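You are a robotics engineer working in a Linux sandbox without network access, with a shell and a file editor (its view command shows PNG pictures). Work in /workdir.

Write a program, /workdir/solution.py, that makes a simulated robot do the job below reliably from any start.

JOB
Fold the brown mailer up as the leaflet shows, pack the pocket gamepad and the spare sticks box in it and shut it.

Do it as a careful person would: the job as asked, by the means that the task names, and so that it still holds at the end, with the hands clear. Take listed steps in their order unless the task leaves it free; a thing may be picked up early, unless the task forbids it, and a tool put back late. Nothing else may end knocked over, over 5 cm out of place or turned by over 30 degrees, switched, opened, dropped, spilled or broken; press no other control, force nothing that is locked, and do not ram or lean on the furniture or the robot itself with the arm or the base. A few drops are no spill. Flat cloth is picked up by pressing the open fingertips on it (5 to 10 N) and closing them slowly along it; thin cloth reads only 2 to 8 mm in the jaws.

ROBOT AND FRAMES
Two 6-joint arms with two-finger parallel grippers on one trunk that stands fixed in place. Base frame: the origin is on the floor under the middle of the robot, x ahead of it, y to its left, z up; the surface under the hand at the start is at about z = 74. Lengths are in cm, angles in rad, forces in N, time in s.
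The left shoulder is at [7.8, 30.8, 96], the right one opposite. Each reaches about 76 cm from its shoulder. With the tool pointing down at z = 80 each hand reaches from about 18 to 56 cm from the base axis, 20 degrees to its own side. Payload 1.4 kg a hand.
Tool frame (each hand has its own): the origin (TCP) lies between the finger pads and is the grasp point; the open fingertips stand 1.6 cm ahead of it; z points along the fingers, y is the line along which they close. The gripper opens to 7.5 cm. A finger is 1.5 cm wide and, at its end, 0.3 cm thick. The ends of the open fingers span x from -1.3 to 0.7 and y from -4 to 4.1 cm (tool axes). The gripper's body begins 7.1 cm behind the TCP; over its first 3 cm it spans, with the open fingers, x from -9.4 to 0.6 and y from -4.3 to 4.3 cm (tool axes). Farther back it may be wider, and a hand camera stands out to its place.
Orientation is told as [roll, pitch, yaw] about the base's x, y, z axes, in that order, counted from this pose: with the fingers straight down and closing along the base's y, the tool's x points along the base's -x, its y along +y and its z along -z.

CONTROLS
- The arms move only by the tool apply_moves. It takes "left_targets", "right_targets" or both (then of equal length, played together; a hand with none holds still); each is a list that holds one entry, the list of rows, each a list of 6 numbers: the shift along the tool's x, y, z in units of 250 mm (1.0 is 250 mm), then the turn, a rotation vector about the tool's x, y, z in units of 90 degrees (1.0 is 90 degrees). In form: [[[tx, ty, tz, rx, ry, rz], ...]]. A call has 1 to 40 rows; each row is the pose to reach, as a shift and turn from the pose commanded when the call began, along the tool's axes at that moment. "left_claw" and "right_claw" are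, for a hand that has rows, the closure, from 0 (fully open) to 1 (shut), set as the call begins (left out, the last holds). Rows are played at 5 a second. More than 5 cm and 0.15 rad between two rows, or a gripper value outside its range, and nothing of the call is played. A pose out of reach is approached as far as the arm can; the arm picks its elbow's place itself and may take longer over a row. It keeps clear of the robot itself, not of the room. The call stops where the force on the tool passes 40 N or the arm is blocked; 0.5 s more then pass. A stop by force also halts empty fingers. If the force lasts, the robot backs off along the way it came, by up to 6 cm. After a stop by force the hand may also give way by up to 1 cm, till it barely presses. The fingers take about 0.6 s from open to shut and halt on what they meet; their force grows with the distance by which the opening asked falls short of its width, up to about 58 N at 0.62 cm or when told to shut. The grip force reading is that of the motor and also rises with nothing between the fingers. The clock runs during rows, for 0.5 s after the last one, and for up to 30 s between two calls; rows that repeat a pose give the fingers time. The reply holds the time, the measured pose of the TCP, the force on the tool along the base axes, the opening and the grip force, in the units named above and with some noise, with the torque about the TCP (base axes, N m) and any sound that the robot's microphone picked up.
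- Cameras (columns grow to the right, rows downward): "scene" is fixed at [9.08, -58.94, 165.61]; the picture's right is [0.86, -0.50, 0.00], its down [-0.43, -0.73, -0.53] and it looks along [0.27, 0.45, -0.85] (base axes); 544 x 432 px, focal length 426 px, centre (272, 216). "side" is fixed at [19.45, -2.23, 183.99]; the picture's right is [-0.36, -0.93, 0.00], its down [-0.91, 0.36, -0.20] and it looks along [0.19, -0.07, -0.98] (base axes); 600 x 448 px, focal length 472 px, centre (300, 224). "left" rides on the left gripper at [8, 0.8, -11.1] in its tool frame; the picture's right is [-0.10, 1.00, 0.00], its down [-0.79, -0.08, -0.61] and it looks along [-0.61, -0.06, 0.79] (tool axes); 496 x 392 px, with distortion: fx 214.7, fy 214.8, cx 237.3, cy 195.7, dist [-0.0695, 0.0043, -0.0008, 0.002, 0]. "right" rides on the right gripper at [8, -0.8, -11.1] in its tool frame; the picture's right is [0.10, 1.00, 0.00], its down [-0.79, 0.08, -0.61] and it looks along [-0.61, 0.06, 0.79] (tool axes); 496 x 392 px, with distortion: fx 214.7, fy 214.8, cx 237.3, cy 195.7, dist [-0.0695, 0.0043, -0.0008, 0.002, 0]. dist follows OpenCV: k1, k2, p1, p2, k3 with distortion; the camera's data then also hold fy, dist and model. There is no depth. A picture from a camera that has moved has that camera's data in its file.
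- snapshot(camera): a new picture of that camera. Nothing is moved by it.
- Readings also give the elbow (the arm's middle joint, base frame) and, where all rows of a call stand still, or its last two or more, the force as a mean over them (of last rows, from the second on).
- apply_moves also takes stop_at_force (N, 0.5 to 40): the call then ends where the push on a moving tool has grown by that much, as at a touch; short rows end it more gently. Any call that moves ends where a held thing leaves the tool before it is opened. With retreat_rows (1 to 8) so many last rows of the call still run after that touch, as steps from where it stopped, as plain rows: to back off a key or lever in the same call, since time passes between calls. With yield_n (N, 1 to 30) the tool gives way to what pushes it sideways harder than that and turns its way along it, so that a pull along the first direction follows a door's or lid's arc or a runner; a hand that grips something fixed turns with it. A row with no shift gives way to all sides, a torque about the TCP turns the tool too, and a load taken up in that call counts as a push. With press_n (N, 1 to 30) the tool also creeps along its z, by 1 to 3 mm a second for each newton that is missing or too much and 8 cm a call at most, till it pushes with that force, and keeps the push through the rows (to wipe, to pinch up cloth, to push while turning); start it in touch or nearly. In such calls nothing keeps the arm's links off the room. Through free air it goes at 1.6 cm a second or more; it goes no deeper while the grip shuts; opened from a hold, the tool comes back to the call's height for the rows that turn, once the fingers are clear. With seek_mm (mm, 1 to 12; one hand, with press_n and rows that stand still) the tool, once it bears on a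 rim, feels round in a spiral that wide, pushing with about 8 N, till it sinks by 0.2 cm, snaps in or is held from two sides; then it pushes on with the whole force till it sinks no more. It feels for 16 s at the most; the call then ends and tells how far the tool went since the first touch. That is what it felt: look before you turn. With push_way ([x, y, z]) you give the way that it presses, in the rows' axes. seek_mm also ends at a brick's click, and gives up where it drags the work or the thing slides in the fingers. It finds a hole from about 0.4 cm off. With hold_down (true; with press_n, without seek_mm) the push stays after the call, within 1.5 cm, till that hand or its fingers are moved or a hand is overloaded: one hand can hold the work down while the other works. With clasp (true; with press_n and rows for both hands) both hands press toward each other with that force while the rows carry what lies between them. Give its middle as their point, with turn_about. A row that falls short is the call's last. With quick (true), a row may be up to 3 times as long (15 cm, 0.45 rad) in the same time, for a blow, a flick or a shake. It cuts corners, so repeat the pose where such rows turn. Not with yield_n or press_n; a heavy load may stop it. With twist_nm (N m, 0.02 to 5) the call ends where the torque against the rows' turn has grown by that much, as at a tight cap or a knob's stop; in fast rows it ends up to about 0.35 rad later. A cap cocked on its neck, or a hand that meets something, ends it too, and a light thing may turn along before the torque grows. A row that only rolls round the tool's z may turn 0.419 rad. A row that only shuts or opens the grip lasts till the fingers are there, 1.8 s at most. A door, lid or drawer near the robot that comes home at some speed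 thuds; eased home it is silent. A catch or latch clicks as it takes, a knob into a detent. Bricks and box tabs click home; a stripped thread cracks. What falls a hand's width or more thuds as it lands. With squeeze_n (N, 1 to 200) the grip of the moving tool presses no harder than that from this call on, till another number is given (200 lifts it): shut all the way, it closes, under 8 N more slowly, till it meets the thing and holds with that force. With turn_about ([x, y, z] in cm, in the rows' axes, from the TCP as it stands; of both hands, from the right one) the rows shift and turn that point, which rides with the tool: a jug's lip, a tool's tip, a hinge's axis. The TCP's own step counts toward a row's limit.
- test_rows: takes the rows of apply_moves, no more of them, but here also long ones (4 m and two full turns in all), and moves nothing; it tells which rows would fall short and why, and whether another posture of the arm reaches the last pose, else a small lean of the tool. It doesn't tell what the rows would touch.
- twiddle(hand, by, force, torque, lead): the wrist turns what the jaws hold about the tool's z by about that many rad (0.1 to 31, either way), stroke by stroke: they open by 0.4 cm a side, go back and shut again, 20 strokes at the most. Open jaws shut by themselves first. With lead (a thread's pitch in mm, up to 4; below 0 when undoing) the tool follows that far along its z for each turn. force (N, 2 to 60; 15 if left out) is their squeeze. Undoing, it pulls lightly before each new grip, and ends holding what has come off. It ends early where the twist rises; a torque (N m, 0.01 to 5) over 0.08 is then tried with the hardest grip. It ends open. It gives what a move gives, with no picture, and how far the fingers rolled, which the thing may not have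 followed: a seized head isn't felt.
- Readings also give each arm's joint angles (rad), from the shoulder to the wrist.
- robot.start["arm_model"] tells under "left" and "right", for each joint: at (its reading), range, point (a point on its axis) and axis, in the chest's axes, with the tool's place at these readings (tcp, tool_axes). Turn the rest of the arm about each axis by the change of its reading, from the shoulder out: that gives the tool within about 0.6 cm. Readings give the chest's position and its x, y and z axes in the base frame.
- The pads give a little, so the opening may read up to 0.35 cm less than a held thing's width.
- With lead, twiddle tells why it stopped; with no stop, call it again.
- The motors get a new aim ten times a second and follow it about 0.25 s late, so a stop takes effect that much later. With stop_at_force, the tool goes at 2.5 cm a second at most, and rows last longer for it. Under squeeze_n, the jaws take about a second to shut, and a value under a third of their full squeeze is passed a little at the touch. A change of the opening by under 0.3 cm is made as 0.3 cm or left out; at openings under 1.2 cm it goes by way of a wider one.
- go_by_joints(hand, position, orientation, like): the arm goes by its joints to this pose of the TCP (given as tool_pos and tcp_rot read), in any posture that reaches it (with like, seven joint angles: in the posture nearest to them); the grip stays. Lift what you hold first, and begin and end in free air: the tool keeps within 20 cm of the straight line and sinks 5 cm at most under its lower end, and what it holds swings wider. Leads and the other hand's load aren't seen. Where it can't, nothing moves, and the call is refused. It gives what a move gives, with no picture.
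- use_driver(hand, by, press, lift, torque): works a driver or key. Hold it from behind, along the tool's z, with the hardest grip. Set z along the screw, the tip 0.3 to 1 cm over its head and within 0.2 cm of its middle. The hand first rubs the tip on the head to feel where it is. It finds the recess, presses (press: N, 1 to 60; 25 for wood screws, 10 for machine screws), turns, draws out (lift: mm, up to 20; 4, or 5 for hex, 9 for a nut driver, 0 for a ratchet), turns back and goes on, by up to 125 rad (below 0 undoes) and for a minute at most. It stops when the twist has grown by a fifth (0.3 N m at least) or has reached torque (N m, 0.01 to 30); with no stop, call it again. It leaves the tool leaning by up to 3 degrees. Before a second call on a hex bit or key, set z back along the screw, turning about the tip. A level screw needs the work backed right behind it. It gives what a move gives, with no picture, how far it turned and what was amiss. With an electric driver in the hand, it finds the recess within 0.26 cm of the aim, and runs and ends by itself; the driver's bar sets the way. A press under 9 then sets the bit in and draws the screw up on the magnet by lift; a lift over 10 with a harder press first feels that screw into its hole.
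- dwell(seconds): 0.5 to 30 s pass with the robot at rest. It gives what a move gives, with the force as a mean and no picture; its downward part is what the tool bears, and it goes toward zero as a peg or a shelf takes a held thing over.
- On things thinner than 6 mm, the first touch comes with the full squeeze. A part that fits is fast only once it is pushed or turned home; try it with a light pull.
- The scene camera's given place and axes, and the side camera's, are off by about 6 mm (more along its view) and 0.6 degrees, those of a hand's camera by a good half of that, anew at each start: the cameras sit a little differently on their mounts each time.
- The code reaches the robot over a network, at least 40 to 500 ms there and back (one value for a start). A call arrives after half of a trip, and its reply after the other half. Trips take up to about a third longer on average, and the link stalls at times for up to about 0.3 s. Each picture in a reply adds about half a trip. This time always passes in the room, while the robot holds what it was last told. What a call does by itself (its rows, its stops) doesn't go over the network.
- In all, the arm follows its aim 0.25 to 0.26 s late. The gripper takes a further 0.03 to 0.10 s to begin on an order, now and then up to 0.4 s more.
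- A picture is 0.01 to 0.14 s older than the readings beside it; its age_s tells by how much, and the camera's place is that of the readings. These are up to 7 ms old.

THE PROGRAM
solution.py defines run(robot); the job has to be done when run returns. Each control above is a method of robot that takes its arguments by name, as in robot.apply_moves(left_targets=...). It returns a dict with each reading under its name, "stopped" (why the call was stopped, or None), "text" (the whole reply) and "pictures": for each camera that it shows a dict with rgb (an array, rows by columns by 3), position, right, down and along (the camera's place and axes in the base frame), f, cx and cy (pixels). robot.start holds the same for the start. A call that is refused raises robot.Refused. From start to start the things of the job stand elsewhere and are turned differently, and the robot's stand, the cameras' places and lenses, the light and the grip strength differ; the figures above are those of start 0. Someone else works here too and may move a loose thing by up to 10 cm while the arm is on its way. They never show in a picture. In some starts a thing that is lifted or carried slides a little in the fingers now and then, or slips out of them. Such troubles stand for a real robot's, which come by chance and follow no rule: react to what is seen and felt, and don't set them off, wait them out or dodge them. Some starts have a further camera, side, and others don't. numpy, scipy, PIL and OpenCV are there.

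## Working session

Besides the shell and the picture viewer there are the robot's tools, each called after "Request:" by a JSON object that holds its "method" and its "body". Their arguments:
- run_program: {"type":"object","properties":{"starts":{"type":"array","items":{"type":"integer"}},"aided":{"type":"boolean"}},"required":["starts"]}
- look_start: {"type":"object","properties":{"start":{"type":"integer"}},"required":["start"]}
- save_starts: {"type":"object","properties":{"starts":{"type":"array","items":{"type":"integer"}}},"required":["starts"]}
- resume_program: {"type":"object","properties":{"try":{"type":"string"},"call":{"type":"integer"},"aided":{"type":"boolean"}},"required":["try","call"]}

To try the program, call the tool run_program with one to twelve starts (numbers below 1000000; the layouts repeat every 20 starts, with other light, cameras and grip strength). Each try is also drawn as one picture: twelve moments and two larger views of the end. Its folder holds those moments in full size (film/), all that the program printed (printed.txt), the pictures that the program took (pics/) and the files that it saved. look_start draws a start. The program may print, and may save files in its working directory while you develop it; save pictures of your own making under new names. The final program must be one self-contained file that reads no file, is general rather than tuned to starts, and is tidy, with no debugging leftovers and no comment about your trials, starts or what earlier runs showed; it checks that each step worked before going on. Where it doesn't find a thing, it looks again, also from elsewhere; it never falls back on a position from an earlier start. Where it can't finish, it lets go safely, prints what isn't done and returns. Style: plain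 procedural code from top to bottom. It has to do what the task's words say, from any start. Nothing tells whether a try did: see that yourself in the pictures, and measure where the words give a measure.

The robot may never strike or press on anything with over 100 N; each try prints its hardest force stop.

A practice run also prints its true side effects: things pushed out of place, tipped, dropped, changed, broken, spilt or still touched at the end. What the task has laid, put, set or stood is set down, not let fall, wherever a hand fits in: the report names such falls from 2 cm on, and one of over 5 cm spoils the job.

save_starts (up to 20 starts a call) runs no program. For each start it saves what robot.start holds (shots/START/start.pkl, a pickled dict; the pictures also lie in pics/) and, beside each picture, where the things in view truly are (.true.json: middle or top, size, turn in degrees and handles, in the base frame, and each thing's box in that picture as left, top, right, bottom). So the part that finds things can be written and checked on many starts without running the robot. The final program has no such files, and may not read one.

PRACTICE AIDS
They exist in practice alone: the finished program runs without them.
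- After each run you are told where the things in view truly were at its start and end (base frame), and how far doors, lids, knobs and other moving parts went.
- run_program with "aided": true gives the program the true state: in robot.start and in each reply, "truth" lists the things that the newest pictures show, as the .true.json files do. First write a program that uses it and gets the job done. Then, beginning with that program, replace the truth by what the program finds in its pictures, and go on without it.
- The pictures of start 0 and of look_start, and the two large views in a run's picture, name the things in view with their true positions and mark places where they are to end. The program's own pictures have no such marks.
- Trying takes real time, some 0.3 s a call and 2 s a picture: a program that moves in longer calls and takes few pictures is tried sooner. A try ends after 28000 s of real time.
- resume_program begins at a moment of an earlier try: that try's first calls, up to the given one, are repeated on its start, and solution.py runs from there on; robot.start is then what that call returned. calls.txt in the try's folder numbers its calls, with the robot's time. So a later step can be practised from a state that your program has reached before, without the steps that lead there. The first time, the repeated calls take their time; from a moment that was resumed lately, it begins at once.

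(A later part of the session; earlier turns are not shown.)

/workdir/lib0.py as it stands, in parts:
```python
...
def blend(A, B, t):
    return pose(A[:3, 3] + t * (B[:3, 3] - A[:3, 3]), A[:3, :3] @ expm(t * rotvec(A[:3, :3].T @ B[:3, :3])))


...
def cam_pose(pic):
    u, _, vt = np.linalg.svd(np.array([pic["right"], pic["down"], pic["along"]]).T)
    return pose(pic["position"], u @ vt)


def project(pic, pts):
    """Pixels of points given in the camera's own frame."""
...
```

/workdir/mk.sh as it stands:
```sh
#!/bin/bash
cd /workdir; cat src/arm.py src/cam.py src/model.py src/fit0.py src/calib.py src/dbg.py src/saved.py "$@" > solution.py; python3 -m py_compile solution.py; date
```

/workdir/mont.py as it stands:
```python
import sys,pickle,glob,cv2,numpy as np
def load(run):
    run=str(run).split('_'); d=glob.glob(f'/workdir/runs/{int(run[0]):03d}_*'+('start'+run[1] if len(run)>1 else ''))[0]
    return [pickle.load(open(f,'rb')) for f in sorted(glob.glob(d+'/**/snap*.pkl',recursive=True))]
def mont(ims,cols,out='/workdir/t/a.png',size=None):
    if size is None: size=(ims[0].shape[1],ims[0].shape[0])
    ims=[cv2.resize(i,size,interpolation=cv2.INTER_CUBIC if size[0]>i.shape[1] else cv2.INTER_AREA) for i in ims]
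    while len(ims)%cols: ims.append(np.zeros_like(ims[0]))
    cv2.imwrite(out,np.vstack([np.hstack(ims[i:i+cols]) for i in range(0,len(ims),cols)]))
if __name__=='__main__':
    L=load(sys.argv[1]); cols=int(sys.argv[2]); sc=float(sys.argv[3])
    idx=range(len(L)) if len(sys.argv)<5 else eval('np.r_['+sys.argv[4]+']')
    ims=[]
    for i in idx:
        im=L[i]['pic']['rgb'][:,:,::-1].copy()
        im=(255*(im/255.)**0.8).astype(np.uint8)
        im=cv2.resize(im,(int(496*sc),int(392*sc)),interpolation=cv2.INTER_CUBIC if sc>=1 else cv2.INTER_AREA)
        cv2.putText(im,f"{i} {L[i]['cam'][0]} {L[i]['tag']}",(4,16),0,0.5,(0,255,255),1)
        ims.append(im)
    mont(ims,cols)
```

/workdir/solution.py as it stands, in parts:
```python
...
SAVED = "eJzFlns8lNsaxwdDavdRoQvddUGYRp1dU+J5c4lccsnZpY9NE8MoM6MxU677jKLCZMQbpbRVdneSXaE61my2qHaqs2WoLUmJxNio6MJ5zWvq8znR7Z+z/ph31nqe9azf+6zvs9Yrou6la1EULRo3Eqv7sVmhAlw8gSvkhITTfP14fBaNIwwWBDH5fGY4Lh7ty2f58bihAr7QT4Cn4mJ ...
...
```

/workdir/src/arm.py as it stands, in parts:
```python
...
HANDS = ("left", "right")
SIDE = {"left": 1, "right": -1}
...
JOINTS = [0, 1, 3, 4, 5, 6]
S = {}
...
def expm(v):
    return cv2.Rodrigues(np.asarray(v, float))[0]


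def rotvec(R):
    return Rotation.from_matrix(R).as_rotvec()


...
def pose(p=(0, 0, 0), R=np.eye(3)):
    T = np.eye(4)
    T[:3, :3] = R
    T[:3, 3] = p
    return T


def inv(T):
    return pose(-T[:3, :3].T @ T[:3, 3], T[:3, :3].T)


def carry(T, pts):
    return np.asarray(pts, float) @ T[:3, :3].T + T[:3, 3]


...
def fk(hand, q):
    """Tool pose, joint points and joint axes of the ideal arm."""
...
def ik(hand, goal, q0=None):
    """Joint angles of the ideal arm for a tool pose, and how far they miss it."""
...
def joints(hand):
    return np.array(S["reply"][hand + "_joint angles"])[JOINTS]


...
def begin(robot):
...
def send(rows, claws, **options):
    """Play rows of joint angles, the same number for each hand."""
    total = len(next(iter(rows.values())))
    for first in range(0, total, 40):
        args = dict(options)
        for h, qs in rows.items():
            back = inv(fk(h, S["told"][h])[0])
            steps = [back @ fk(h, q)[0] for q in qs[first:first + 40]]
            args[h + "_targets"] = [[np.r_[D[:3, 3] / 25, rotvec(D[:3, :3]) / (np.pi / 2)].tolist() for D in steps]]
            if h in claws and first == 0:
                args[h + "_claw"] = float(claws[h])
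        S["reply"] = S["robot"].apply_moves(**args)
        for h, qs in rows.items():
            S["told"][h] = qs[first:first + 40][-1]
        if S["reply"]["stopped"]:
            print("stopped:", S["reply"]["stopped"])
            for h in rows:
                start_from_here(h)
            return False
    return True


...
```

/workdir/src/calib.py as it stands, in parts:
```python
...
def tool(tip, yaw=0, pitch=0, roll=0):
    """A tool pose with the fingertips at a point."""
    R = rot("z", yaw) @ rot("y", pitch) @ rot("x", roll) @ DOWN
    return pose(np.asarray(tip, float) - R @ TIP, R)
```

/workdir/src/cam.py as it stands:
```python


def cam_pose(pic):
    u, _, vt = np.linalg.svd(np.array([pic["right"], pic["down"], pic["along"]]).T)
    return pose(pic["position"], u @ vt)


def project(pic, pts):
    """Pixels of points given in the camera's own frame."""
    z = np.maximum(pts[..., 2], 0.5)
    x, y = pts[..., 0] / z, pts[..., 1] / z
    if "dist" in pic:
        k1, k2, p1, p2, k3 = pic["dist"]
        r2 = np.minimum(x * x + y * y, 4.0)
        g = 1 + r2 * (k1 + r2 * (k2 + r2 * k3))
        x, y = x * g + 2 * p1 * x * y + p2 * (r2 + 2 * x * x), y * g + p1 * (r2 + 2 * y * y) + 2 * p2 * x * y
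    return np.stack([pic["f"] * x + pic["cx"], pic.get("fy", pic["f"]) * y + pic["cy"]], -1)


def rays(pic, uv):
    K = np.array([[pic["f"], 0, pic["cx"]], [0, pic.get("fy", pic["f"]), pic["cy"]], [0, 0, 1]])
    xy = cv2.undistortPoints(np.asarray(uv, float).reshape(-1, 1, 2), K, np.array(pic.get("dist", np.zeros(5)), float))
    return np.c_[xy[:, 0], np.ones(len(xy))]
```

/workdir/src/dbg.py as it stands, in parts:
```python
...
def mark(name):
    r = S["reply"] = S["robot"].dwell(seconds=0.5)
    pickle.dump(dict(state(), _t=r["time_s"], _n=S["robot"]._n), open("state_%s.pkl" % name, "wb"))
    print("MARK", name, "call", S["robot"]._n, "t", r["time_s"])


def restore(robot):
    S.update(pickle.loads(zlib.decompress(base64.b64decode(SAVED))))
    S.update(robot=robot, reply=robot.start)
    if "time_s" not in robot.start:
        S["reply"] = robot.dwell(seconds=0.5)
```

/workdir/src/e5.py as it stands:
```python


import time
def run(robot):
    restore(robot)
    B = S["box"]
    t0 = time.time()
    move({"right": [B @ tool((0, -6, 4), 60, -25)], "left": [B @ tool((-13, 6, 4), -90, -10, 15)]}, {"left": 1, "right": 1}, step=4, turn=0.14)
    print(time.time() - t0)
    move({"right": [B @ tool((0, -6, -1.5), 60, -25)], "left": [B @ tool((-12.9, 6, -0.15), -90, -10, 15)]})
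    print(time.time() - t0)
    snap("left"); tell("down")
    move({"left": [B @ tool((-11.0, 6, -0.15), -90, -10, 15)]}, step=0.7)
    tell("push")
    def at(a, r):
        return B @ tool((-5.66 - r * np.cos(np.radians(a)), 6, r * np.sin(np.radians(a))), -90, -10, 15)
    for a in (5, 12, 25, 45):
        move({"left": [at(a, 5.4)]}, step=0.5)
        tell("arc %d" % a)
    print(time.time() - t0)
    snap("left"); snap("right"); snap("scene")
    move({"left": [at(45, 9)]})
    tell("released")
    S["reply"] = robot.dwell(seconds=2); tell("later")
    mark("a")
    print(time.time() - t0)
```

Request:
{"method": "resume_program", "body": {"try": "005_start12", "call": 41, "aided": true}}

```text
start 12: the program crashed; ended at 45 s after 1 calls; force stops 0; side effects: none; picture: runs/006_start12/film.png
truly, at the start (base frame, cm): brown mailer middle [32.8, -0.5, 74.1], turned -87.0 degrees; pocket gamepad middle [43.8, 21.8, 74.8], turned -158.0 degrees; brown mailer inside top [33.2, -0.5, 74.3], turned -87.0 degrees; spare sticks box middle [45.4, -32.0, 75.0], turned -119.0 degrees; brown mailer right wall top middle [33.5, -17.0, 74.1], turned to 0.0 degrees (shut 90.0, open 0.0); brown mailer right inner wall middle [33.6, -20.4, 74.1], turned to 0.0 degrees (shut 90.0, open 0.0); brown mailer left wall top middle [32.0, 15.9, 74.1], turned to 0.0 degrees (shut 90.0, open 0.0); brown mailer right outer wall middle [33.3, -13.5, 74.1], turned to -0.0 degrees (shut 90.0, open 0.0); brown mailer left inner wall middle [31.9, 19.4, 74.1], turned to 0.0 degrees (shut 90.0, open 0.0); brown mailer left outer wall middle [32.2, 12.5, 74.1], turned to -0.0 degrees (shut 90.0, open 0.0); brown mailer left back ear middle [40.9, 11.8, 74.1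], turned to 0.0 degrees (shut 90.0, open 0.0); brown mailer right back ear middle [41.9, -12.1, 74.1], turned to 0.0 degrees (shut 90.0, open 0.0); brown mailer right front ear middle [24.6, -12.9, 74.1], turned to -0.0 degrees (shut 90.0, open 0.0); brown mailer left front ear middle [23.6, 11.1, 74.1], turned to -0.0 degrees (shut 90.0, open 0.0); brown mailer left lid wing middle [49.8, 11.3, 74.1], turned to 0.0 degrees (shut 90.0, open 0.0); brown mailer right lid wing middle [50.7, -10.8, 74.1], turned to 0.0 degrees (shut 90.0, open 0.0)
truly, at the end (base frame, cm): brown mailer middle [32.8, -0.5, 74.1], turned -87.0 degrees; pocket gamepad middle [43.8, 21.8, 74.8], turned -158.0 degrees; brown mailer inside top [33.2, -0.5, 74.3], turned -87.0 degrees; spare sticks box middle [45.4, -32.0, 75.0], turned -119.0 degrees; brown mailer left inner wall middle [31.9, 19.4, 74.1], turned to 0.0 degrees (shut 90.0, open 0.0); brown mailer right inner wall middle [33.6, -20.4, 74.1], turned to 0.0 degrees (shut 90.0, open 0.0); brown mailer right wall top middle [33.5, -17.0, 74.1], turned to 0.0 degrees (shut 90.0, open 0.0); brown mailer left wall top middle [32.0, 15.9, 74.1], turned to 0.0 degrees (shut 90.0, open 0.0); brown mailer right front ear middle [24.6, -12.9, 74.1], turned to -0.0 degrees (shut 90.0, open 0.0); brown mailer right outer wall middle [33.3, -13.5, 74.1], turned to -0.0 degrees (shut 90.0, open 0.0); brown mailer left outer wall middle [32.2, 12.5, 74.1], turned to -0.0 degrees (shut 90.0, open 0.0); brown mailer left front ear middle [23.6, 11.1, 74.1], turned to -0.0 degrees (shut 90.0, open 0.0); brown mailer left back ear middle [40.9, 11.8, 74.1], turned to 0.0 degrees (shut 90.0, open 0.0); brown mailer right back ear middle [41.9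, -12.1, 74.1], turned to 0.0 degrees (shut 90.0, open 0.0); brown mailer front wall middle [24.0, -0.9, 74.1], turned to 0.0 degrees (shut 90.0, open 0.0); brown mailer left lid wing middle [49.8, 11.3, 74.1], turned to 0.0 degrees (shut 90.0, open 0.0)
truly, parts that move: brown mailer right wall top turns from 90 (shut) to 0 (open) degrees: 0 at the start, 0 to 0 on the way, 0 at the end; brown mailer right inner wall turns from 90 (shut) to 0 (open) degrees: 0 at the start, 0 to 0 on the way, 0 at the end; brown mailer left wall top turns from 90 (shut) to 0 (open) degrees: 0 at the start, 0 to 0 on the way, 0 at the end; brown mailer right outer wall turns from 90 (shut) to 0 (open) degrees: -0 at the start, -0 to -0 on the way, -0 at the end; brown mailer left inner wall turns from 90 (shut) to 0 (open) degrees: 0 at the start, 0 to 0 on the way, 0 at the end; brown mailer left outer wall turns from 90 (shut) to 0 (open) degrees: -0 at the start, -0 to -0 on the way, -0 at the end; brown mailer left back ear turns from 90 (shut) to 0 (open) degrees: 0 at the start, 0 to 0 on the way, 0 at the end; brown mailer right back ear turns from 90 (shut) to 0 (open) degrees: 0 at the start, 0 to 0 on the way, 0 at the end
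Traceback (most recent call last):
  File "solution.py", line 478, in run
    move({"right": [B @ tool((0, -6, 4), 60, -25)], "left": [B @ tool((-13, 6, 4), -90, -10, 15)]}, {"left": 1, "right": 1}, step=4, turn=0.14)
    ~~~~^^^^^^^^^^^^^^^^^^^^^^^^^^^^^^^^^^^^^^^^^^^^^^^^^^^^^^^^^^^^^^^^^^^^^^^^^^^^^^^^^^^^^^^^^^^^^^^^^^^^^^^^^^^^^^^^^^^^^^^^^^^^^^^^^^^^^^^
  File "solution.py", line 213, in move
    return send({h: qs + [qs[-1]] * rest for h, qs in rows.items()}, claws, **options)
  File "solution.py", line 183, in send
    S["reply"] = S["robot"].apply_moves(**args)
                 ~~~~~~~~~~~~~~~~~~~~~~^^^^^^^^
Refused: row 1 steps farther than a row can; nothing moved
```

```bash
cd /workdir; ls runs; python3 mont.py 6 4 1
```

```text
002_start0
003_start0
004_start12
004_start14
005_start12
006_start12Traceback (most recent call last):
  File "/workdir/mont.py", line 20, in <module>
    mont(ims,cols)
    ~~~~^^^^^^^^^^
  File "/workdir/mont.py", line 6, in mont
    if size is None: size=(ims[0].shape[1],ims[0].shape[0])
                           ~~~^^^
IndexError: list index out of range
```

View /workdir/t/a.png

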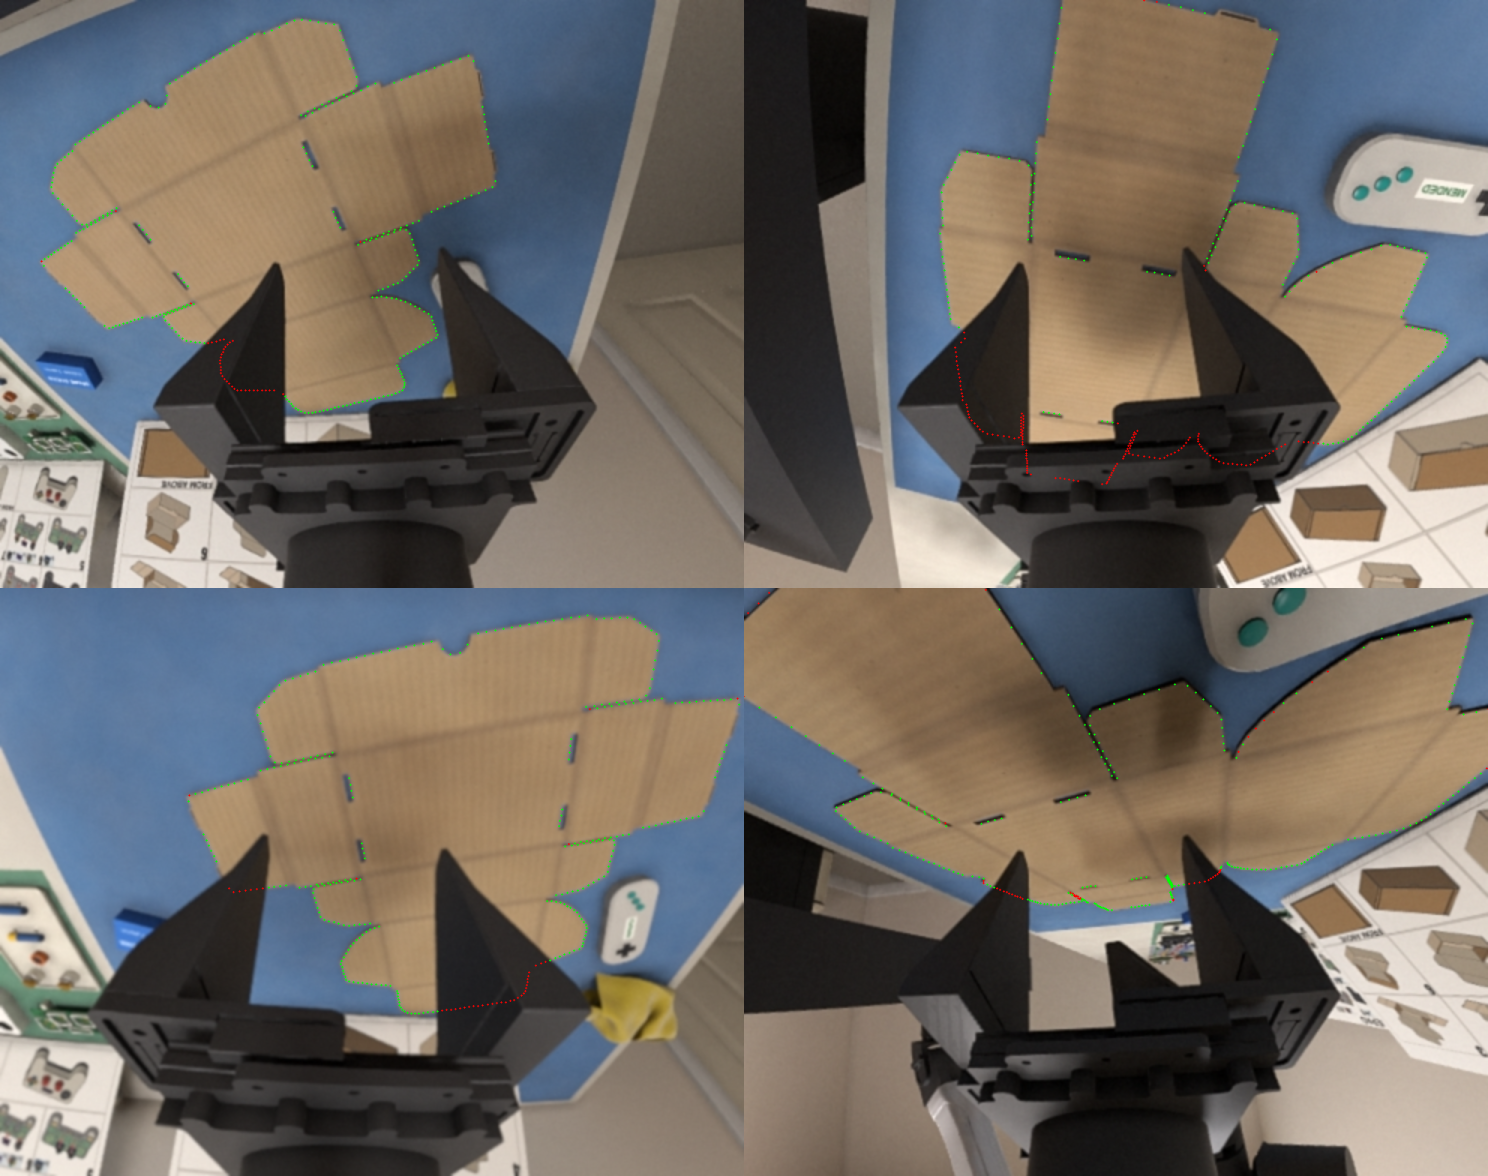

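```bash
cd /workdir; python3 - <<'EOF'
s=open('src/arm.py').read()
s=s.replace('''    total = len(next(iter(rows.values())))
    for first in range(0, total, 40):
''','''    rows = {h: [S["told"][h]] + list(qs) for h, qs in rows.items()}
    total = 0
    while total < len(next(iter(rows.values()))) - 1:
        steps = [inv(fk(h, qs[total])[0]) @ fk(h, qs[total + 1])[0] for h, qs in rows.items()]
        if any(np.linalg.norm(D[:3, 3]) > 4.9 or np.linalg.norm(rotvec(D[:3, :3])) > 0.147 for D in steps):
            for qs in rows.values():
                qs.insert(total + 1, (qs[total] + qs[total + 1]) / 2)
        else:
            total += 1
    rows = {h: qs[1:] for h, qs in rows.items()}
    for first in range(0, total, 40):
''')
open('src/arm.py','w').write(s)
s=open('src/dbg.py').read()
s=s.replace('_n=S["robot"]._n)','_n=S["robot"]._n - 1)').replace('"call", S["robot"]._n,','"call", S["robot"]._n - 1,')
open('src/dbg.py','w').write(s)
EOF
cat > mock.py <<'EOF'
import sys,os,pickle,numpy as np,io,contextlib
sys.path.insert(0,'/workdir')
import solution as P
from solution import *
os.makedirs('/tmp/mk',exist_ok=True); os.chdir('/tmp/mk')
class Mock:
    class Refused(Exception): pass
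    def __init__(s):
        s.r0=pickle.load(open('/workdir/shots/12/start.pkl','rb')); s._n=1; s.t=0
        if hasattr(P,'SAVED'): S.update(pickle.loads(zlib.decompress(base64.b64decode(SAVED))))
        s.q={h:S['told'][h].copy() for h in HANDS}; s.open={h:7.5 for h in HANDS}; s.trace=[]
        s.start=s.reply()
    def reply(s):
        r=dict(s.r0); r.update(time_s=s.t,text='',truth=[]); s._n+=1; s.t+=0.3
        for h in HANDS: r[h+'_joint angles']=np.insert(s.q[h],2,0); r[h+'_opening']=s.open[h]
        return r
    def apply_moves(s,**a):
        rows={}
        for h in HANDS:
            if h+'_claw' in a: s.open[h]=7.5*(1-a[h+'_claw'])
            if h+'_targets' in a:
                T0=fk(h,s.q[h])[0]; rows[h]=[]; q=s.q[h]
                for r in a[h+'_targets'][0]:
                    q,m=ik(h,T0@pose(np.array(r[:3])*25,expm(np.array(r[3:])*np.pi/2)),q); rows[h].append(q)
        for i in range(len(next(iter(rows.values())))):
            for h in rows: s.q[h]=rows[h][i]
            s.t+=0.2; s.trace.append((s._n,dict(s.q),dict(s.open)))
        s.t+=0.5
        return s.reply()
    def go_by_joints(s,hand,position,orientation,like):
        s.q[hand]=np.array(like)[JOINTS]; s.t+=1.5; s.trace.append((s._n,dict(s.q),dict(s.open))); return s.reply()
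    def dwell(s,seconds): s.t+=seconds; return s.reply()
    def snapshot(s,camera): return s.reply()
m=Mock()
buf=io.StringIO()
try:
    with contextlib.redirect_stdout(buf): P.run(m)
except Exception:
    print(buf.getvalue()[-300:]); raise
print('mock ok: time %.0f calls %d'%(m.t,m._n))
for h in HANDS:
    Q=np.array([t[1][h] for t in m.trace]); print(h,'min',Q.min(0),'max',Q.max(0))
pickle.dump(m.trace,open('/tmp/mk/trace.pkl','wb'))
EOF
./mk.sh src/e5.py; python3 mock.py
```

```text
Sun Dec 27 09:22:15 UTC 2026
mock ok: time 17 calls 16
left min [ 0.24 -0.02  2.15  0.08  1.58 -0.34] max [1.29 0.44 2.39 0.94 1.83 0.17]
right min [ 0.22  0.05  2.13 -0.07  1.36 -0.43] max [0.67 0.56 2.27 0.94 1.56 0.16]
```

Request:
{"method": "resume_program", "body": {"try": "005_start12", "call": 41, "aided": true}}

```text
start 12: the program ran to its end; ended at 63 s after 14 calls; force stops 0; side effects: none; picture: runs/007_start12/film.png
truly, at the start (base frame, cm): brown mailer middle [32.8, -0.5, 74.1], turned -87.0 degrees; pocket gamepad middle [43.8, 21.8, 74.8], turned -158.0 degrees; brown mailer inside top [33.2, -0.5, 74.3], turned -87.0 degrees; spare sticks box middle [45.4, -32.0, 75.0], turned -119.0 degrees; brown mailer right wall top middle [33.5, -17.0, 74.1], turned to 0.0 degrees (shut 90.0, open 0.0); brown mailer right inner wall middle [33.6, -20.4, 74.1], turned to 0.0 degrees (shut 90.0, open 0.0); brown mailer left wall top middle [32.0, 15.9, 74.1], turned to 0.0 degrees (shut 90.0, open 0.0); brown mailer right outer wall middle [33.3, -13.5, 74.1], turned to -0.0 degrees (shut 90.0, open 0.0); brown mailer left inner wall middle [31.9, 19.4, 74.1], turned to 0.0 degrees (shut 90.0, open 0.0); brown mailer left outer wall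 middle [32.2, 12.5, 74.1], turned to -0.0 degrees (shut 90.0, open 0.0); brown mailer left back ear middle [40.9, 11.8, 74.1], turned to 0.0 degrees (shut 90.0, open 0.0); brown mailer right back ear middle [41.9, -12.1, 74.1], turned to 0.0 degrees (shut 90.0, open 0.0); brown mailer right front ear middle [24.6, -12.9, 74.1], turned to -0.0 degrees (shut 90.0, open 0.0); brown mailer left front ear middle [23.6, 11.1, 74.1], turned to -0.0 degrees (shut 90.0, open 0.0); brown mailer left lid wing middle [49.8, 11.3, 74.1], turned to 0.0 degrees (shut 90.0, open 0.0); brown mailer right lid wing middle [50.7, -10.8, 74.1], turned to 0.0 degrees (shut 90.0, open 0.0)
truly, at the end (base frame, cm): brown mailer middle [32.8, -0.5, 74.1], turned -87.0 degrees; pocket gamepad middle [43.8, 21.8, 74.8], turned -158.0 degrees; brown mailer inside top [33.2, -0.5, 74.3], turned -87.0 degrees; spare sticks box middle [45.4, -32.0, 75.0], turned -119.0 degrees; brown mailer right outer wall middle [33.3, -13.5, 74.1], turned to -0.0 degrees (shut 90.0, open 0.0); brown mailer right front ear middle [24.6, -12.9, 74.1], turned to -0.0 degrees (shut 90.0, open 0.0); brown mailer right wall top middle [33.5, -17.0, 74.1], turned to 0.0 degrees (shut 90.0, open 0.0); brown mailer right inner wall middle [33.6, -20.4, 74.1], turned to 0.0 degrees (shut 90.0, open 0.0); brown mailer left front ear middle [23.6, 11.1, 74.1], turned to -0.0 degrees (shut 90.0, open 0.0); brown mailer right back ear middle [41.9, -12.1, 74.1], turned to 0.0 degrees (shut 90.0, open 0.0); brown mailer front wall middle [24.0, -0.9, 74.1], turned to 0.0 degrees (shut 90.0, open 0.0); brown mailer left outer wall middle [32.2, 12.5, 74.1], turned to -0.0 degrees (shut 90.0, open 0.0); brown mailer left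 wall top middle [32.0, 15.9, 74.1], turned to 0.0 degrees (shut 90.0, open 0.0); brown mailer left inner wall middle [31.9, 19.4, 74.1], turned to 0.0 degrees (shut 90.0, open 0.0); brown mailer back wall middle [41.6, -0.1, 74.1], turned to -0.0 degrees (shut 90.0, open 0.0); brown mailer left back ear middle [40.9, 11.8, 74.1], turned to 0.0 degrees (shut 90.0, open 0.0)
truly, parts that move: brown mailer right wall top turns from 90 (shut) to 0 (open) degrees: 0 at the start, 0 to 0 on the way, 0 at the end; brown mailer right inner wall turns from 90 (shut) to 0 (open) degrees: 0 at the start, 0 to 0 on the way, 0 at the end; brown mailer left wall top turns from 90 (shut) to 0 (open) degrees: 0 at the start, 0 to 0 on the way, 0 at the end; brown mailer right outer wall turns from 90 (shut) to 0 (open) degrees: -0 at the start, -0 to -0 on the way, -0 at the end; brown mailer left inner wall turns from 90 (shut) to 0 (open) degrees: 0 at the start, 0 to 0 on the way, 0 at the end; brown mailer left outer wall turns from 90 (shut) to 0 (open) degrees: -0 at the start, -0 to -0 on the way, -0 at the end; brown mailer left back ear turns from 90 (shut) to 0 (open) degrees: 0 at the start, 0 to 0 on the way, 0 at the end; brown mailer right back ear turns from 90 (shut) to 0 (open) degrees: 0 at the start, 0 to 0 on the way, 0 at the end
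4.017877817153931
5.575838327407837
down t=48 [32.8 -0.5 74.1  3.   0. ]  | l off[1.96 7.83 3.99] F[1. 0. 4.] r off[-3.13 -5.82  2.35] F[2. 1. 1.]
push t=50 [32.8 -0.5 74.1  3.   0. ]  | l off[1.83 8.88 3.58] F[-2.  1.  3.] r off[-3.2  -5.87  2.32] F[ 0. -2.  1.]
arc 5 t=51 [32.8 -0.5 74.1  3.   0. ]  | l off[2.26 8.53 3.84] F[ 0.  0. -3.] r off[-3.21 -5.86  2.32] F[ 0. -1.  1.]
arc 12 t=52 [32.8 -0.5 74.1  3.   0. ]  | l off[2.45 8.63 3.82] F[-1. -1. -3.] r off[-3.28 -5.84  2.26] F[0. 0. 3.]
arc 25 t=54 [32.8 -0.5 74.1  3.   0. ]  | l off[2.45 8.91 3.78] F[-2.  1. -1.] r off[-3.24 -5.81  2.27] F[0. 0. 1.]
arc 45 t=56 [32.8 -0.5 74.1  3.   0. ]  | l off[2.37 9.63 3.65] F[-0. -2. -1.] r off[-3.28 -5.84  2.25] F[ 1. -1.  1.]
17.508586883544922
released t=58 [32.8 -0.5 74.1  3.   0. ]  | l off[3.11 8.29 3.95] F[ 2. -1. -0.] r off[-3.28 -5.84  2.25] F[ 0. -1.  1.]
later t=61 [32.8 -0.5 74.1  3.   0. ]  | l off[3.08 8.27 3.95] F[ 1. -0. -1.] r off[-3.28 -5.84  2.25] F[-1.  0.  1.]
MARK a call 14 t 62.4
28.050028800964355
```

```bash
cd /workdir; python3 mont.py 7 4 1
```

```text
(no output)
```

View /workdir/t/a.png

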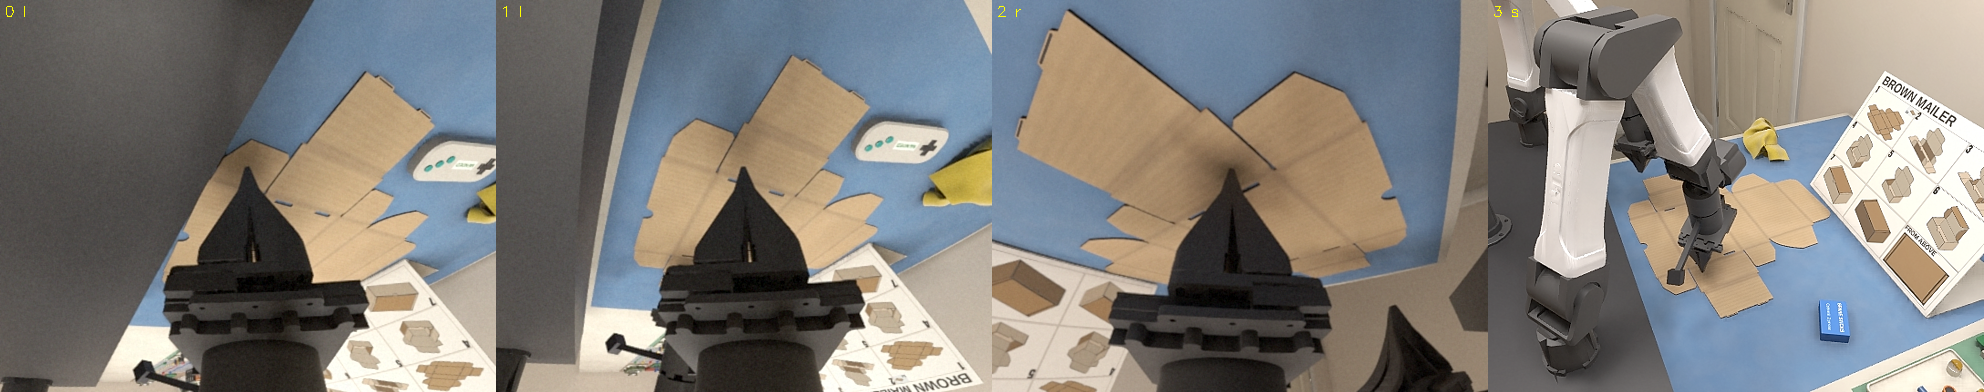

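```bash
cd /workdir; cat src/arm.py src/cam.py src/model.py src/fit0.py src/calib.py > lib0.py; cat > t/shape.py <<'EOF'
import sys; sys.path.insert(0,'/workdir')
from lib0 import *
from mont import *
import types
ims=[]
for s,h,c in [(4,'left','scene'),(12,'right','scene'),(15,'left','scene'),(12,'right','side'),(18,'left','scene'),(9,'left','side')]:
    r=pickle.load(open(f'shots/{s}/start.pkl','rb')); begin(types.SimpleNamespace(start=r))
    pic=r['pictures'][c]; T,p,a=fk(h,joints(h)); C=inv(cam_pose(pic))
    ctr=project(pic,carry(C@T,[-2,0,-13])); dist=carry(C@T,[-2,0,-13])[2]; w=19*pic['f']/dist; k=320/w
    A=np.array([[k,0,320-k*(ctr[0]-.5)],[0,k,320-k*(ctr[1]-.5)]])
    im=cv2.warpAffine((255*(pic['rgb'][:,:,::-1]/255.)**0.55).astype(np.uint8),A,(640,640),flags=cv2.INTER_CUBIC)
    def P(x): return tuple((k*(project(pic,carry(C,x))-ctr)+320).astype(int))
    for i in range(2,6): cv2.line(im,P(p[i]-4*a[i]),P(p[i]+4*a[i]),(0,255,255),1); cv2.circle(im,P(p[i]),3,(0,0,255),-1)
    for y in (-4.3,4.3):
        q=[(-9.4,y,-7.1),(0.6,y,-7.1),(0.6,y,-10.1),(-9.4,y,-10.1),(-9.4,y,-7.1)]
        for u,v in zip(q,q[1:]): cv2.line(im,P(carry(T,u)),P(carry(T,v)),(0,255,0),1)
    for x in [(8,0,-11.1),(0,3.9,1.6),(0,-3.9,1.6)]: cv2.circle(im,P(carry(T,x)),3,(255,0,0),-1)
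    ims.append(im)
mont(ims,3)
EOF
python3 t/shape.py
```

```text
(no output)
```

View /workdir/t/a.png

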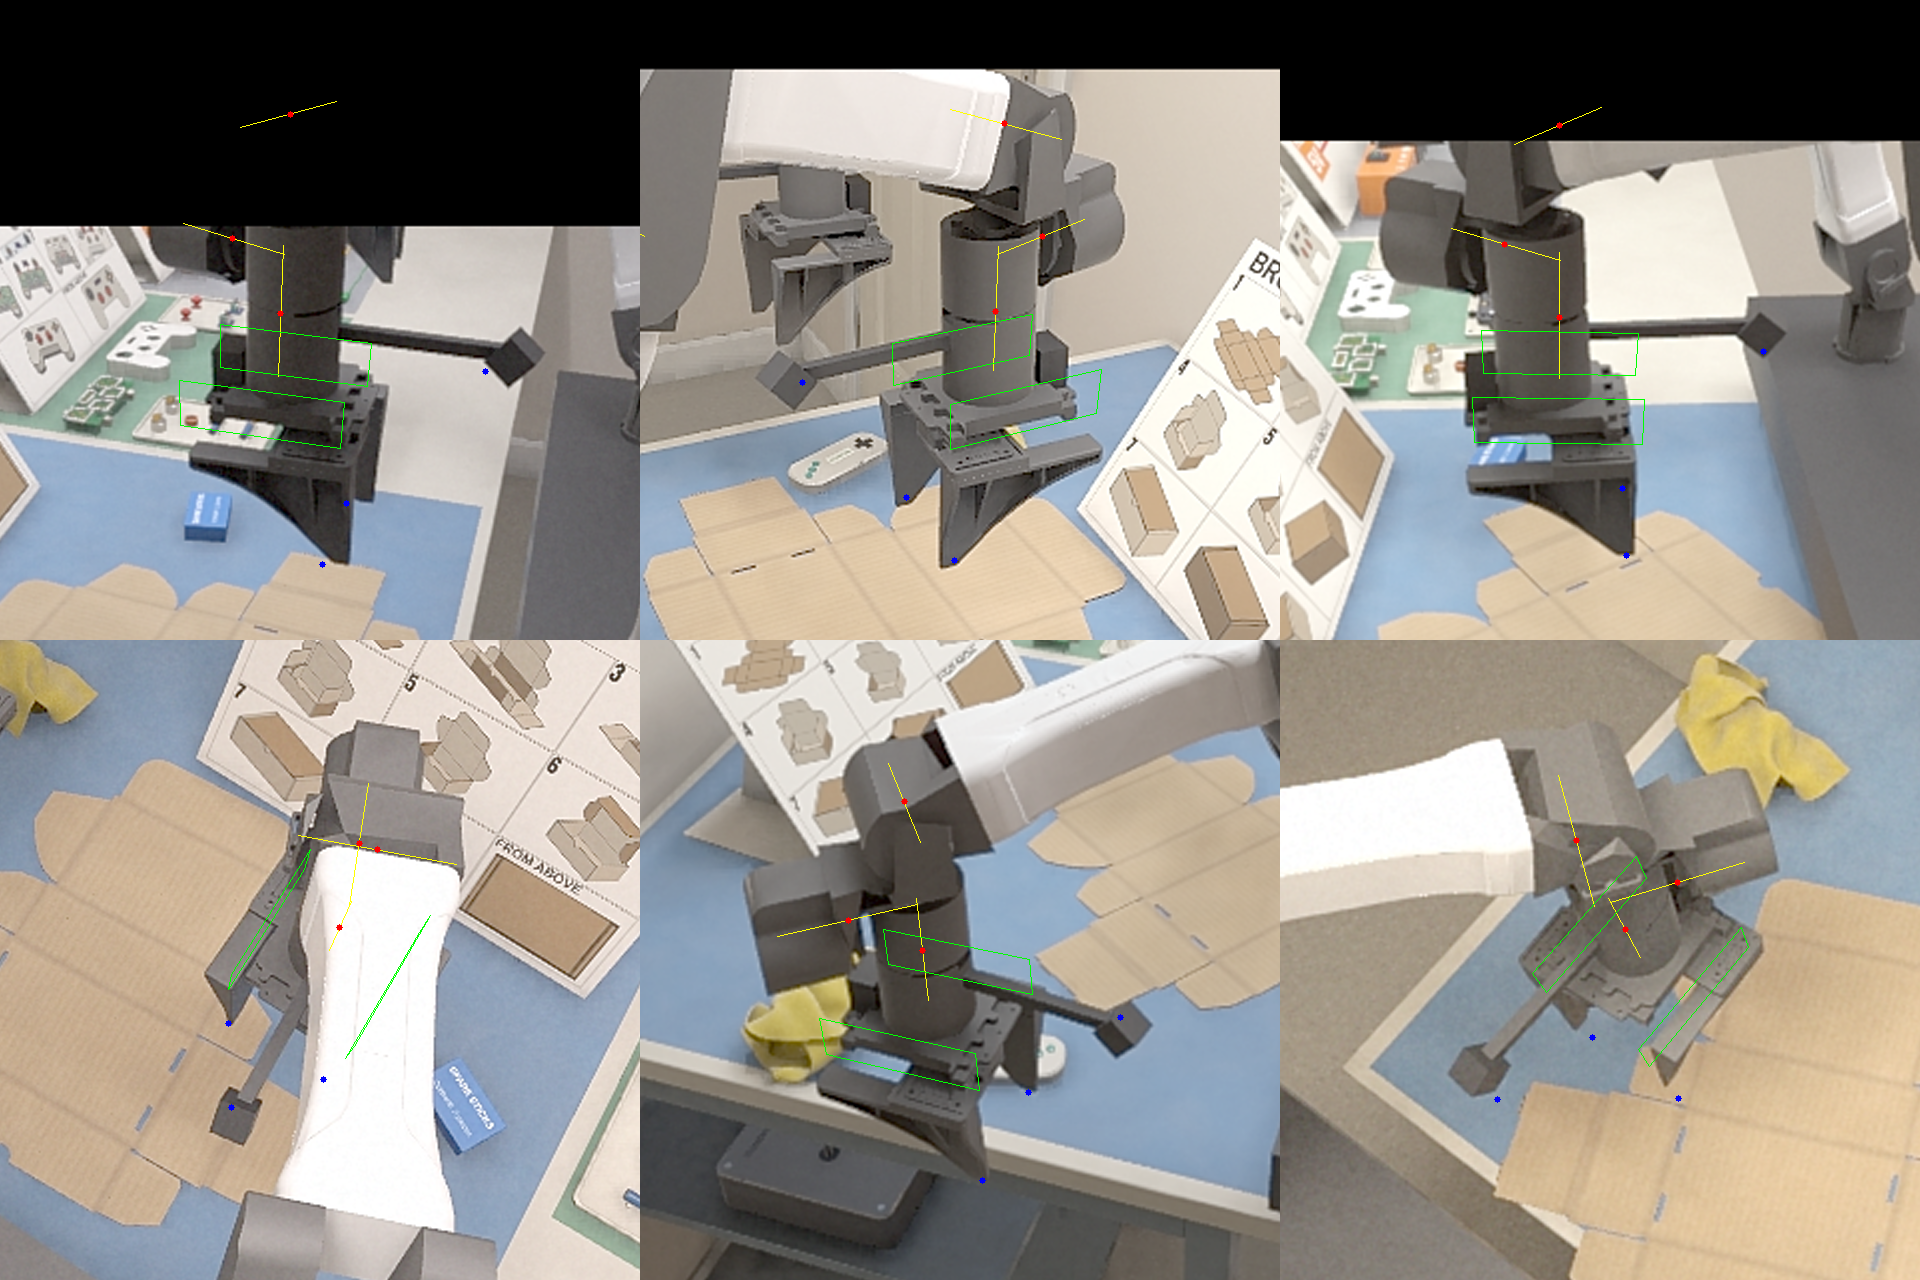

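```bash
cd /workdir; cat > t/finger.py <<'EOF'
import sys; sys.path.insert(0,'/workdir')
from lib0 import *
from mont import *
np.set_printoptions(precision=1,suppress=True,linewidth=200)
L=load(5); st=pickle.load(open('runs/005_start12/state_cal.pkl','rb'))
ims=[]
for h in HANDS:
    ls=[l for l in load('4_12')+L if l['cam']==h and l['tag']=='cal']
    g=np.max([l['pic']['rgb'] for l in ls],0)[:,:,::-1]; g=(255*(g/255.)**0.6).astype(np.uint8)
    pic=ls[0]['pic']; M=st['mount'][h]
    a,b=np.meshgrid(np.arange(-11,3,0.025),np.arange(3,-11,-0.025))
    sg=1 if h=='right' else -1
    for P,ax in ((np.stack([a,0*a+3.75*sg,b],-1),'xz'),(np.stack([0*a+0.6,(a+10)*sg,b],-1),'yz')):
        uv=project(pic,carry(inv(M),P)).astype(np.float32)-0.5
        im=cv2.remap(g,uv[...,0],uv[...,1],cv2.INTER_CUBIC); o=im.copy()
        for x in range(-11,3):
            cv2.line(o,(int((x+11)*40),0),(int((x+11)*40),600),(0,255,0),1); cv2.line(o,(0,(3-x)*40),(600,(3-x)*40),(0,255,0),1)
            cv2.putText(im,str(x if ax=='xz' else x+10),(int((x+11)*40),12),0,0.45,(0,0,255),1); cv2.putText(im,str(x),(0,(3-x)*40),0,0.45,(0,0,255),1)
        ims.append(cv2.addWeighted(im,0.8,o,0.2,0))
mont(ims[2:],2)
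EOF
python3 t/finger.py
cat > src/e6.py <<'EOF'


def run(robot):
    restore(robot)
    rng = np.random.default_rng(1)
    out = []
    def test(goals):
        args = {}
        for h, Ts in goals.items():
            back = inv(fk(h, S["told"][h])[0])
            args[h + "_targets"] = [[np.r_[(back @ T)[:3, 3] / 25, rotvec((back @ T)[:3, :3]) / (np.pi / 2)].tolist() for T in Ts]]
        t = robot.test_rows(**args)["text"]
        out.append((goals, t))
        return t
    def R(h, wide=1):
        s = SIDE[h]
        return -s * rng.uniform(-40, 130), rng.uniform(-45, 30), rng.uniform(-45, 45)
    for i in range(160):
        h = HANDS[i % 2]
        o = R(h)
        A = tool((34, 14 * SIDE[h], rng.uniform(74, 84)), *o)
        Z = tool((8, rng.uniform(-8, 25) * SIDE[h], A[2, 3] - 1), *o)
        if ik(h, A)[1] > 0.1:
            continue
        t = test({h: [blend(A, Z, k / 39) for k in range(40)]})
        if i < 3:
            print(t)
    for i in range(300):
        c = np.array([rng.uniform(27, 38), rng.uniform(-5, 5), 76])
        d = np.array([rng.uniform(-5, 5), -2, rng.uniform(-4, 4)])
        G = {}
        for h in HANDS:
            o = R(h)
            e = c + SIDE[h] * d
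            G[h] = [blend(tool(e + [0, 19.5 * SIDE[h], 0], *o), tool(e, *o), k / 39) for k in range(40)]
        if max(ik(h, G[h][k])[1] for h in HANDS for k in (0, -1)) > 0.1:
            continue
        t = test(G)
        if i < 5:
            print(t)
    pickle.dump(out, open("probe.pkl", "wb"))
EOF
./mk.sh src/e6.py
```

```text
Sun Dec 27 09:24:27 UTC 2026
```

View /workdir/t/a.png

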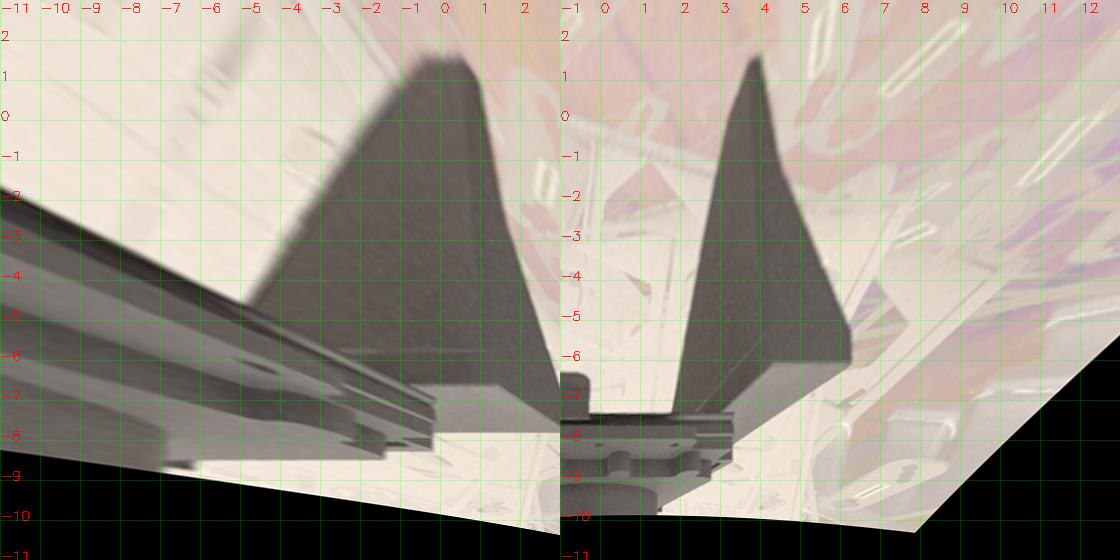

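Request:
{"method": "resume_program", "body": {"try": "005_start12", "call": 41}}

```text
start 12: the program ran to its end; ended at 148 s after 308 calls; force stops 0; side effects: none; picture: runs/008_start12/film.png
truly, at the start (base frame, cm): brown mailer middle [32.8, -0.5, 74.1], turned -87.0 degrees; pocket gamepad middle [43.8, 21.8, 74.8], turned -158.0 degrees; brown mailer inside top [33.2, -0.5, 74.3], turned -87.0 degrees; spare sticks box middle [45.4, -32.0, 75.0], turned -119.0 degrees; brown mailer right wall top middle [33.5, -17.0, 74.1], turned to 0.0 degrees (shut 90.0, open 0.0); brown mailer right inner wall middle [33.6, -20.4, 74.1], turned to 0.0 degrees (shut 90.0, open 0.0); brown mailer left wall top middle [32.0, 15.9, 74.1], turned to 0.0 degrees (shut 90.0, open 0.0); brown mailer right outer wall middle [33.3, -13.5, 74.1], turned to -0.0 degrees (shut 90.0, open 0.0); brown mailer left inner wall middle [31.9, 19.4, 74.1], turned to 0.0 degrees (shut 90.0, open 0.0); brown mailer left outer wall middle [32.2, 12.5, 74.1], turned to -0.0 degrees (shut 90.0, open 0.0); brown mailer left back ear middle [40.9, 11.8, 74.1], turned to 0.0 degrees (shut 90.0, open 0.0); brown mailer right back ear middle [41.9, -12.1, 74.1], turned to 0.0 degrees (shut 90.0, open 0.0); brown mailer right front ear middle [24.6, -12.9, 74.1], turned to -0.0 degrees (shut 90.0, open 0.0); brown mailer left front ear middle [23.6, 11.1, 74.1], turned to -0.0 degrees (shut 90.0, open 0.0); brown mailer left lid wing middle [49.8, 11.3, 74.1], turned to 0.0 degrees (shut 90.0, open 0.0); brown mailer right lid wing middle [50.7, -10.8, 74.1], turned to 0.0 degrees (shut 90.0, open 0.0)
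truly, at the end (base frame, cm): brown mailer middle [32.8, -0.5, 74.1], turned -87.0 degrees; pocket gamepad middle [43.8, 21.8, 74.8], turned -158.0 degrees; brown mailer inside top [33.2, -0.5, 74.3], turned -87.0 degrees; spare sticks box middle [45.4, -32.0, 75.0], turned -119.0 degrees; brown mailer left inner wall middle [31.9, 19.4, 74.1], turned to 0.0 degrees (shut 90.0, open 0.0); brown mailer right inner wall middle [33.6, -20.4, 74.1], turned to 0.0 degrees (shut 90.0, open 0.0); brown mailer right wall top middle [33.5, -17.0, 74.1], turned to 0.0 degrees (shut 90.0, open 0.0); brown mailer left wall top middle [32.0, 15.9, 74.1], turned to 0.0 degrees (shut 90.0, open 0.0); brown mailer right outer wall middle [33.3, -13.5, 74.1], turned to -0.0 degrees (shut 90.0, open 0.0); brown mailer right front ear middle [24.6, -12.9, 74.1], turned to -0.0 degrees (shut 90.0, open 0.0); brown mailer left outer wall middle [32.2, 12.5, 74.1], turned to -0.0 degrees (shut 90.0, open 0.0); brown mailer left front ear middle [23.6, 11.1, 74.1], turned to -0.0 degrees (shut 90.0, open 0.0); brown mailer left back ear middle [40.9, 11.8, 74.1], turned to 0.0 degrees (shut 90.0, open 0.0); brown mailer right back ear middle [41.9, -12.1, 74.1], turned to 0.0 degrees (shut 90.0, open 0.0); brown mailer front wall middle [24.0, -0.9, 74.1], turned to 0.0 degrees (shut 90.0, open 0.0); brown mailer left lid wing middle [49.8, 11.3, 74.1], turned to 0.0 degrees (shut 90.0, open 0.0)
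truly, parts that move: brown mailer right wall top turns from 90 (shut) to 0 (open) degrees: 0 at the start, 0 to 0 on the way, 0 at the end; brown mailer right inner wall turns from 90 (shut) to 0 (open) degrees: 0 at the start, 0 to 0 on the way, 0 at the end; brown mailer left wall top turns from 90 (shut) to 0 (open) degrees: 0 at the start, 0 to 0 on the way, 0 at the end; brown mailer right outer wall turns from 90 (shut) to 0 (open) degrees: -0 at the start, -0 to -0 on the way, -0 at the end; brown mailer left inner wall turns from 90 (shut) to 0 (open) degrees: 0 at the start, 0 to 0 on the way, 0 at the end; brown mailer left outer wall turns from 90 (shut) to 0 (open) degrees: -0 at the start, -0 to -0 on the way, -0 at the end; brown mailer left back ear turns from 90 (shut) to 0 (open) degrees: 0 at the start, 0 to 0 on the way, 0 at the end; brown mailer right back ear turns from 90 (shut) to 0 (open) degrees: 0 at the start, 0 to 0 on the way, 0 at the end
right hand would fall short: row 24, 25, 26, 27, 28, 29, 30, 31, 32, 33, 34, 35, 36, 37, 38, 39, 40 (row 24: the arm would meet the robot's body; short by 0.7 cm and 0.0 rad; no clear posture reaches the last pose from here)
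left hand would fall short: row 22, 23, 24, 25, 26, 27, 28, 29, 30, 31, 32, 33, 34, 35, 36, 37, 38, 39, 40 (row 22: the arm would meet the robot's body; short by 0.5 cm and 0.0 rad; no clear posture reaches the last pose from here)
every row is in reach
every row is in reach
```

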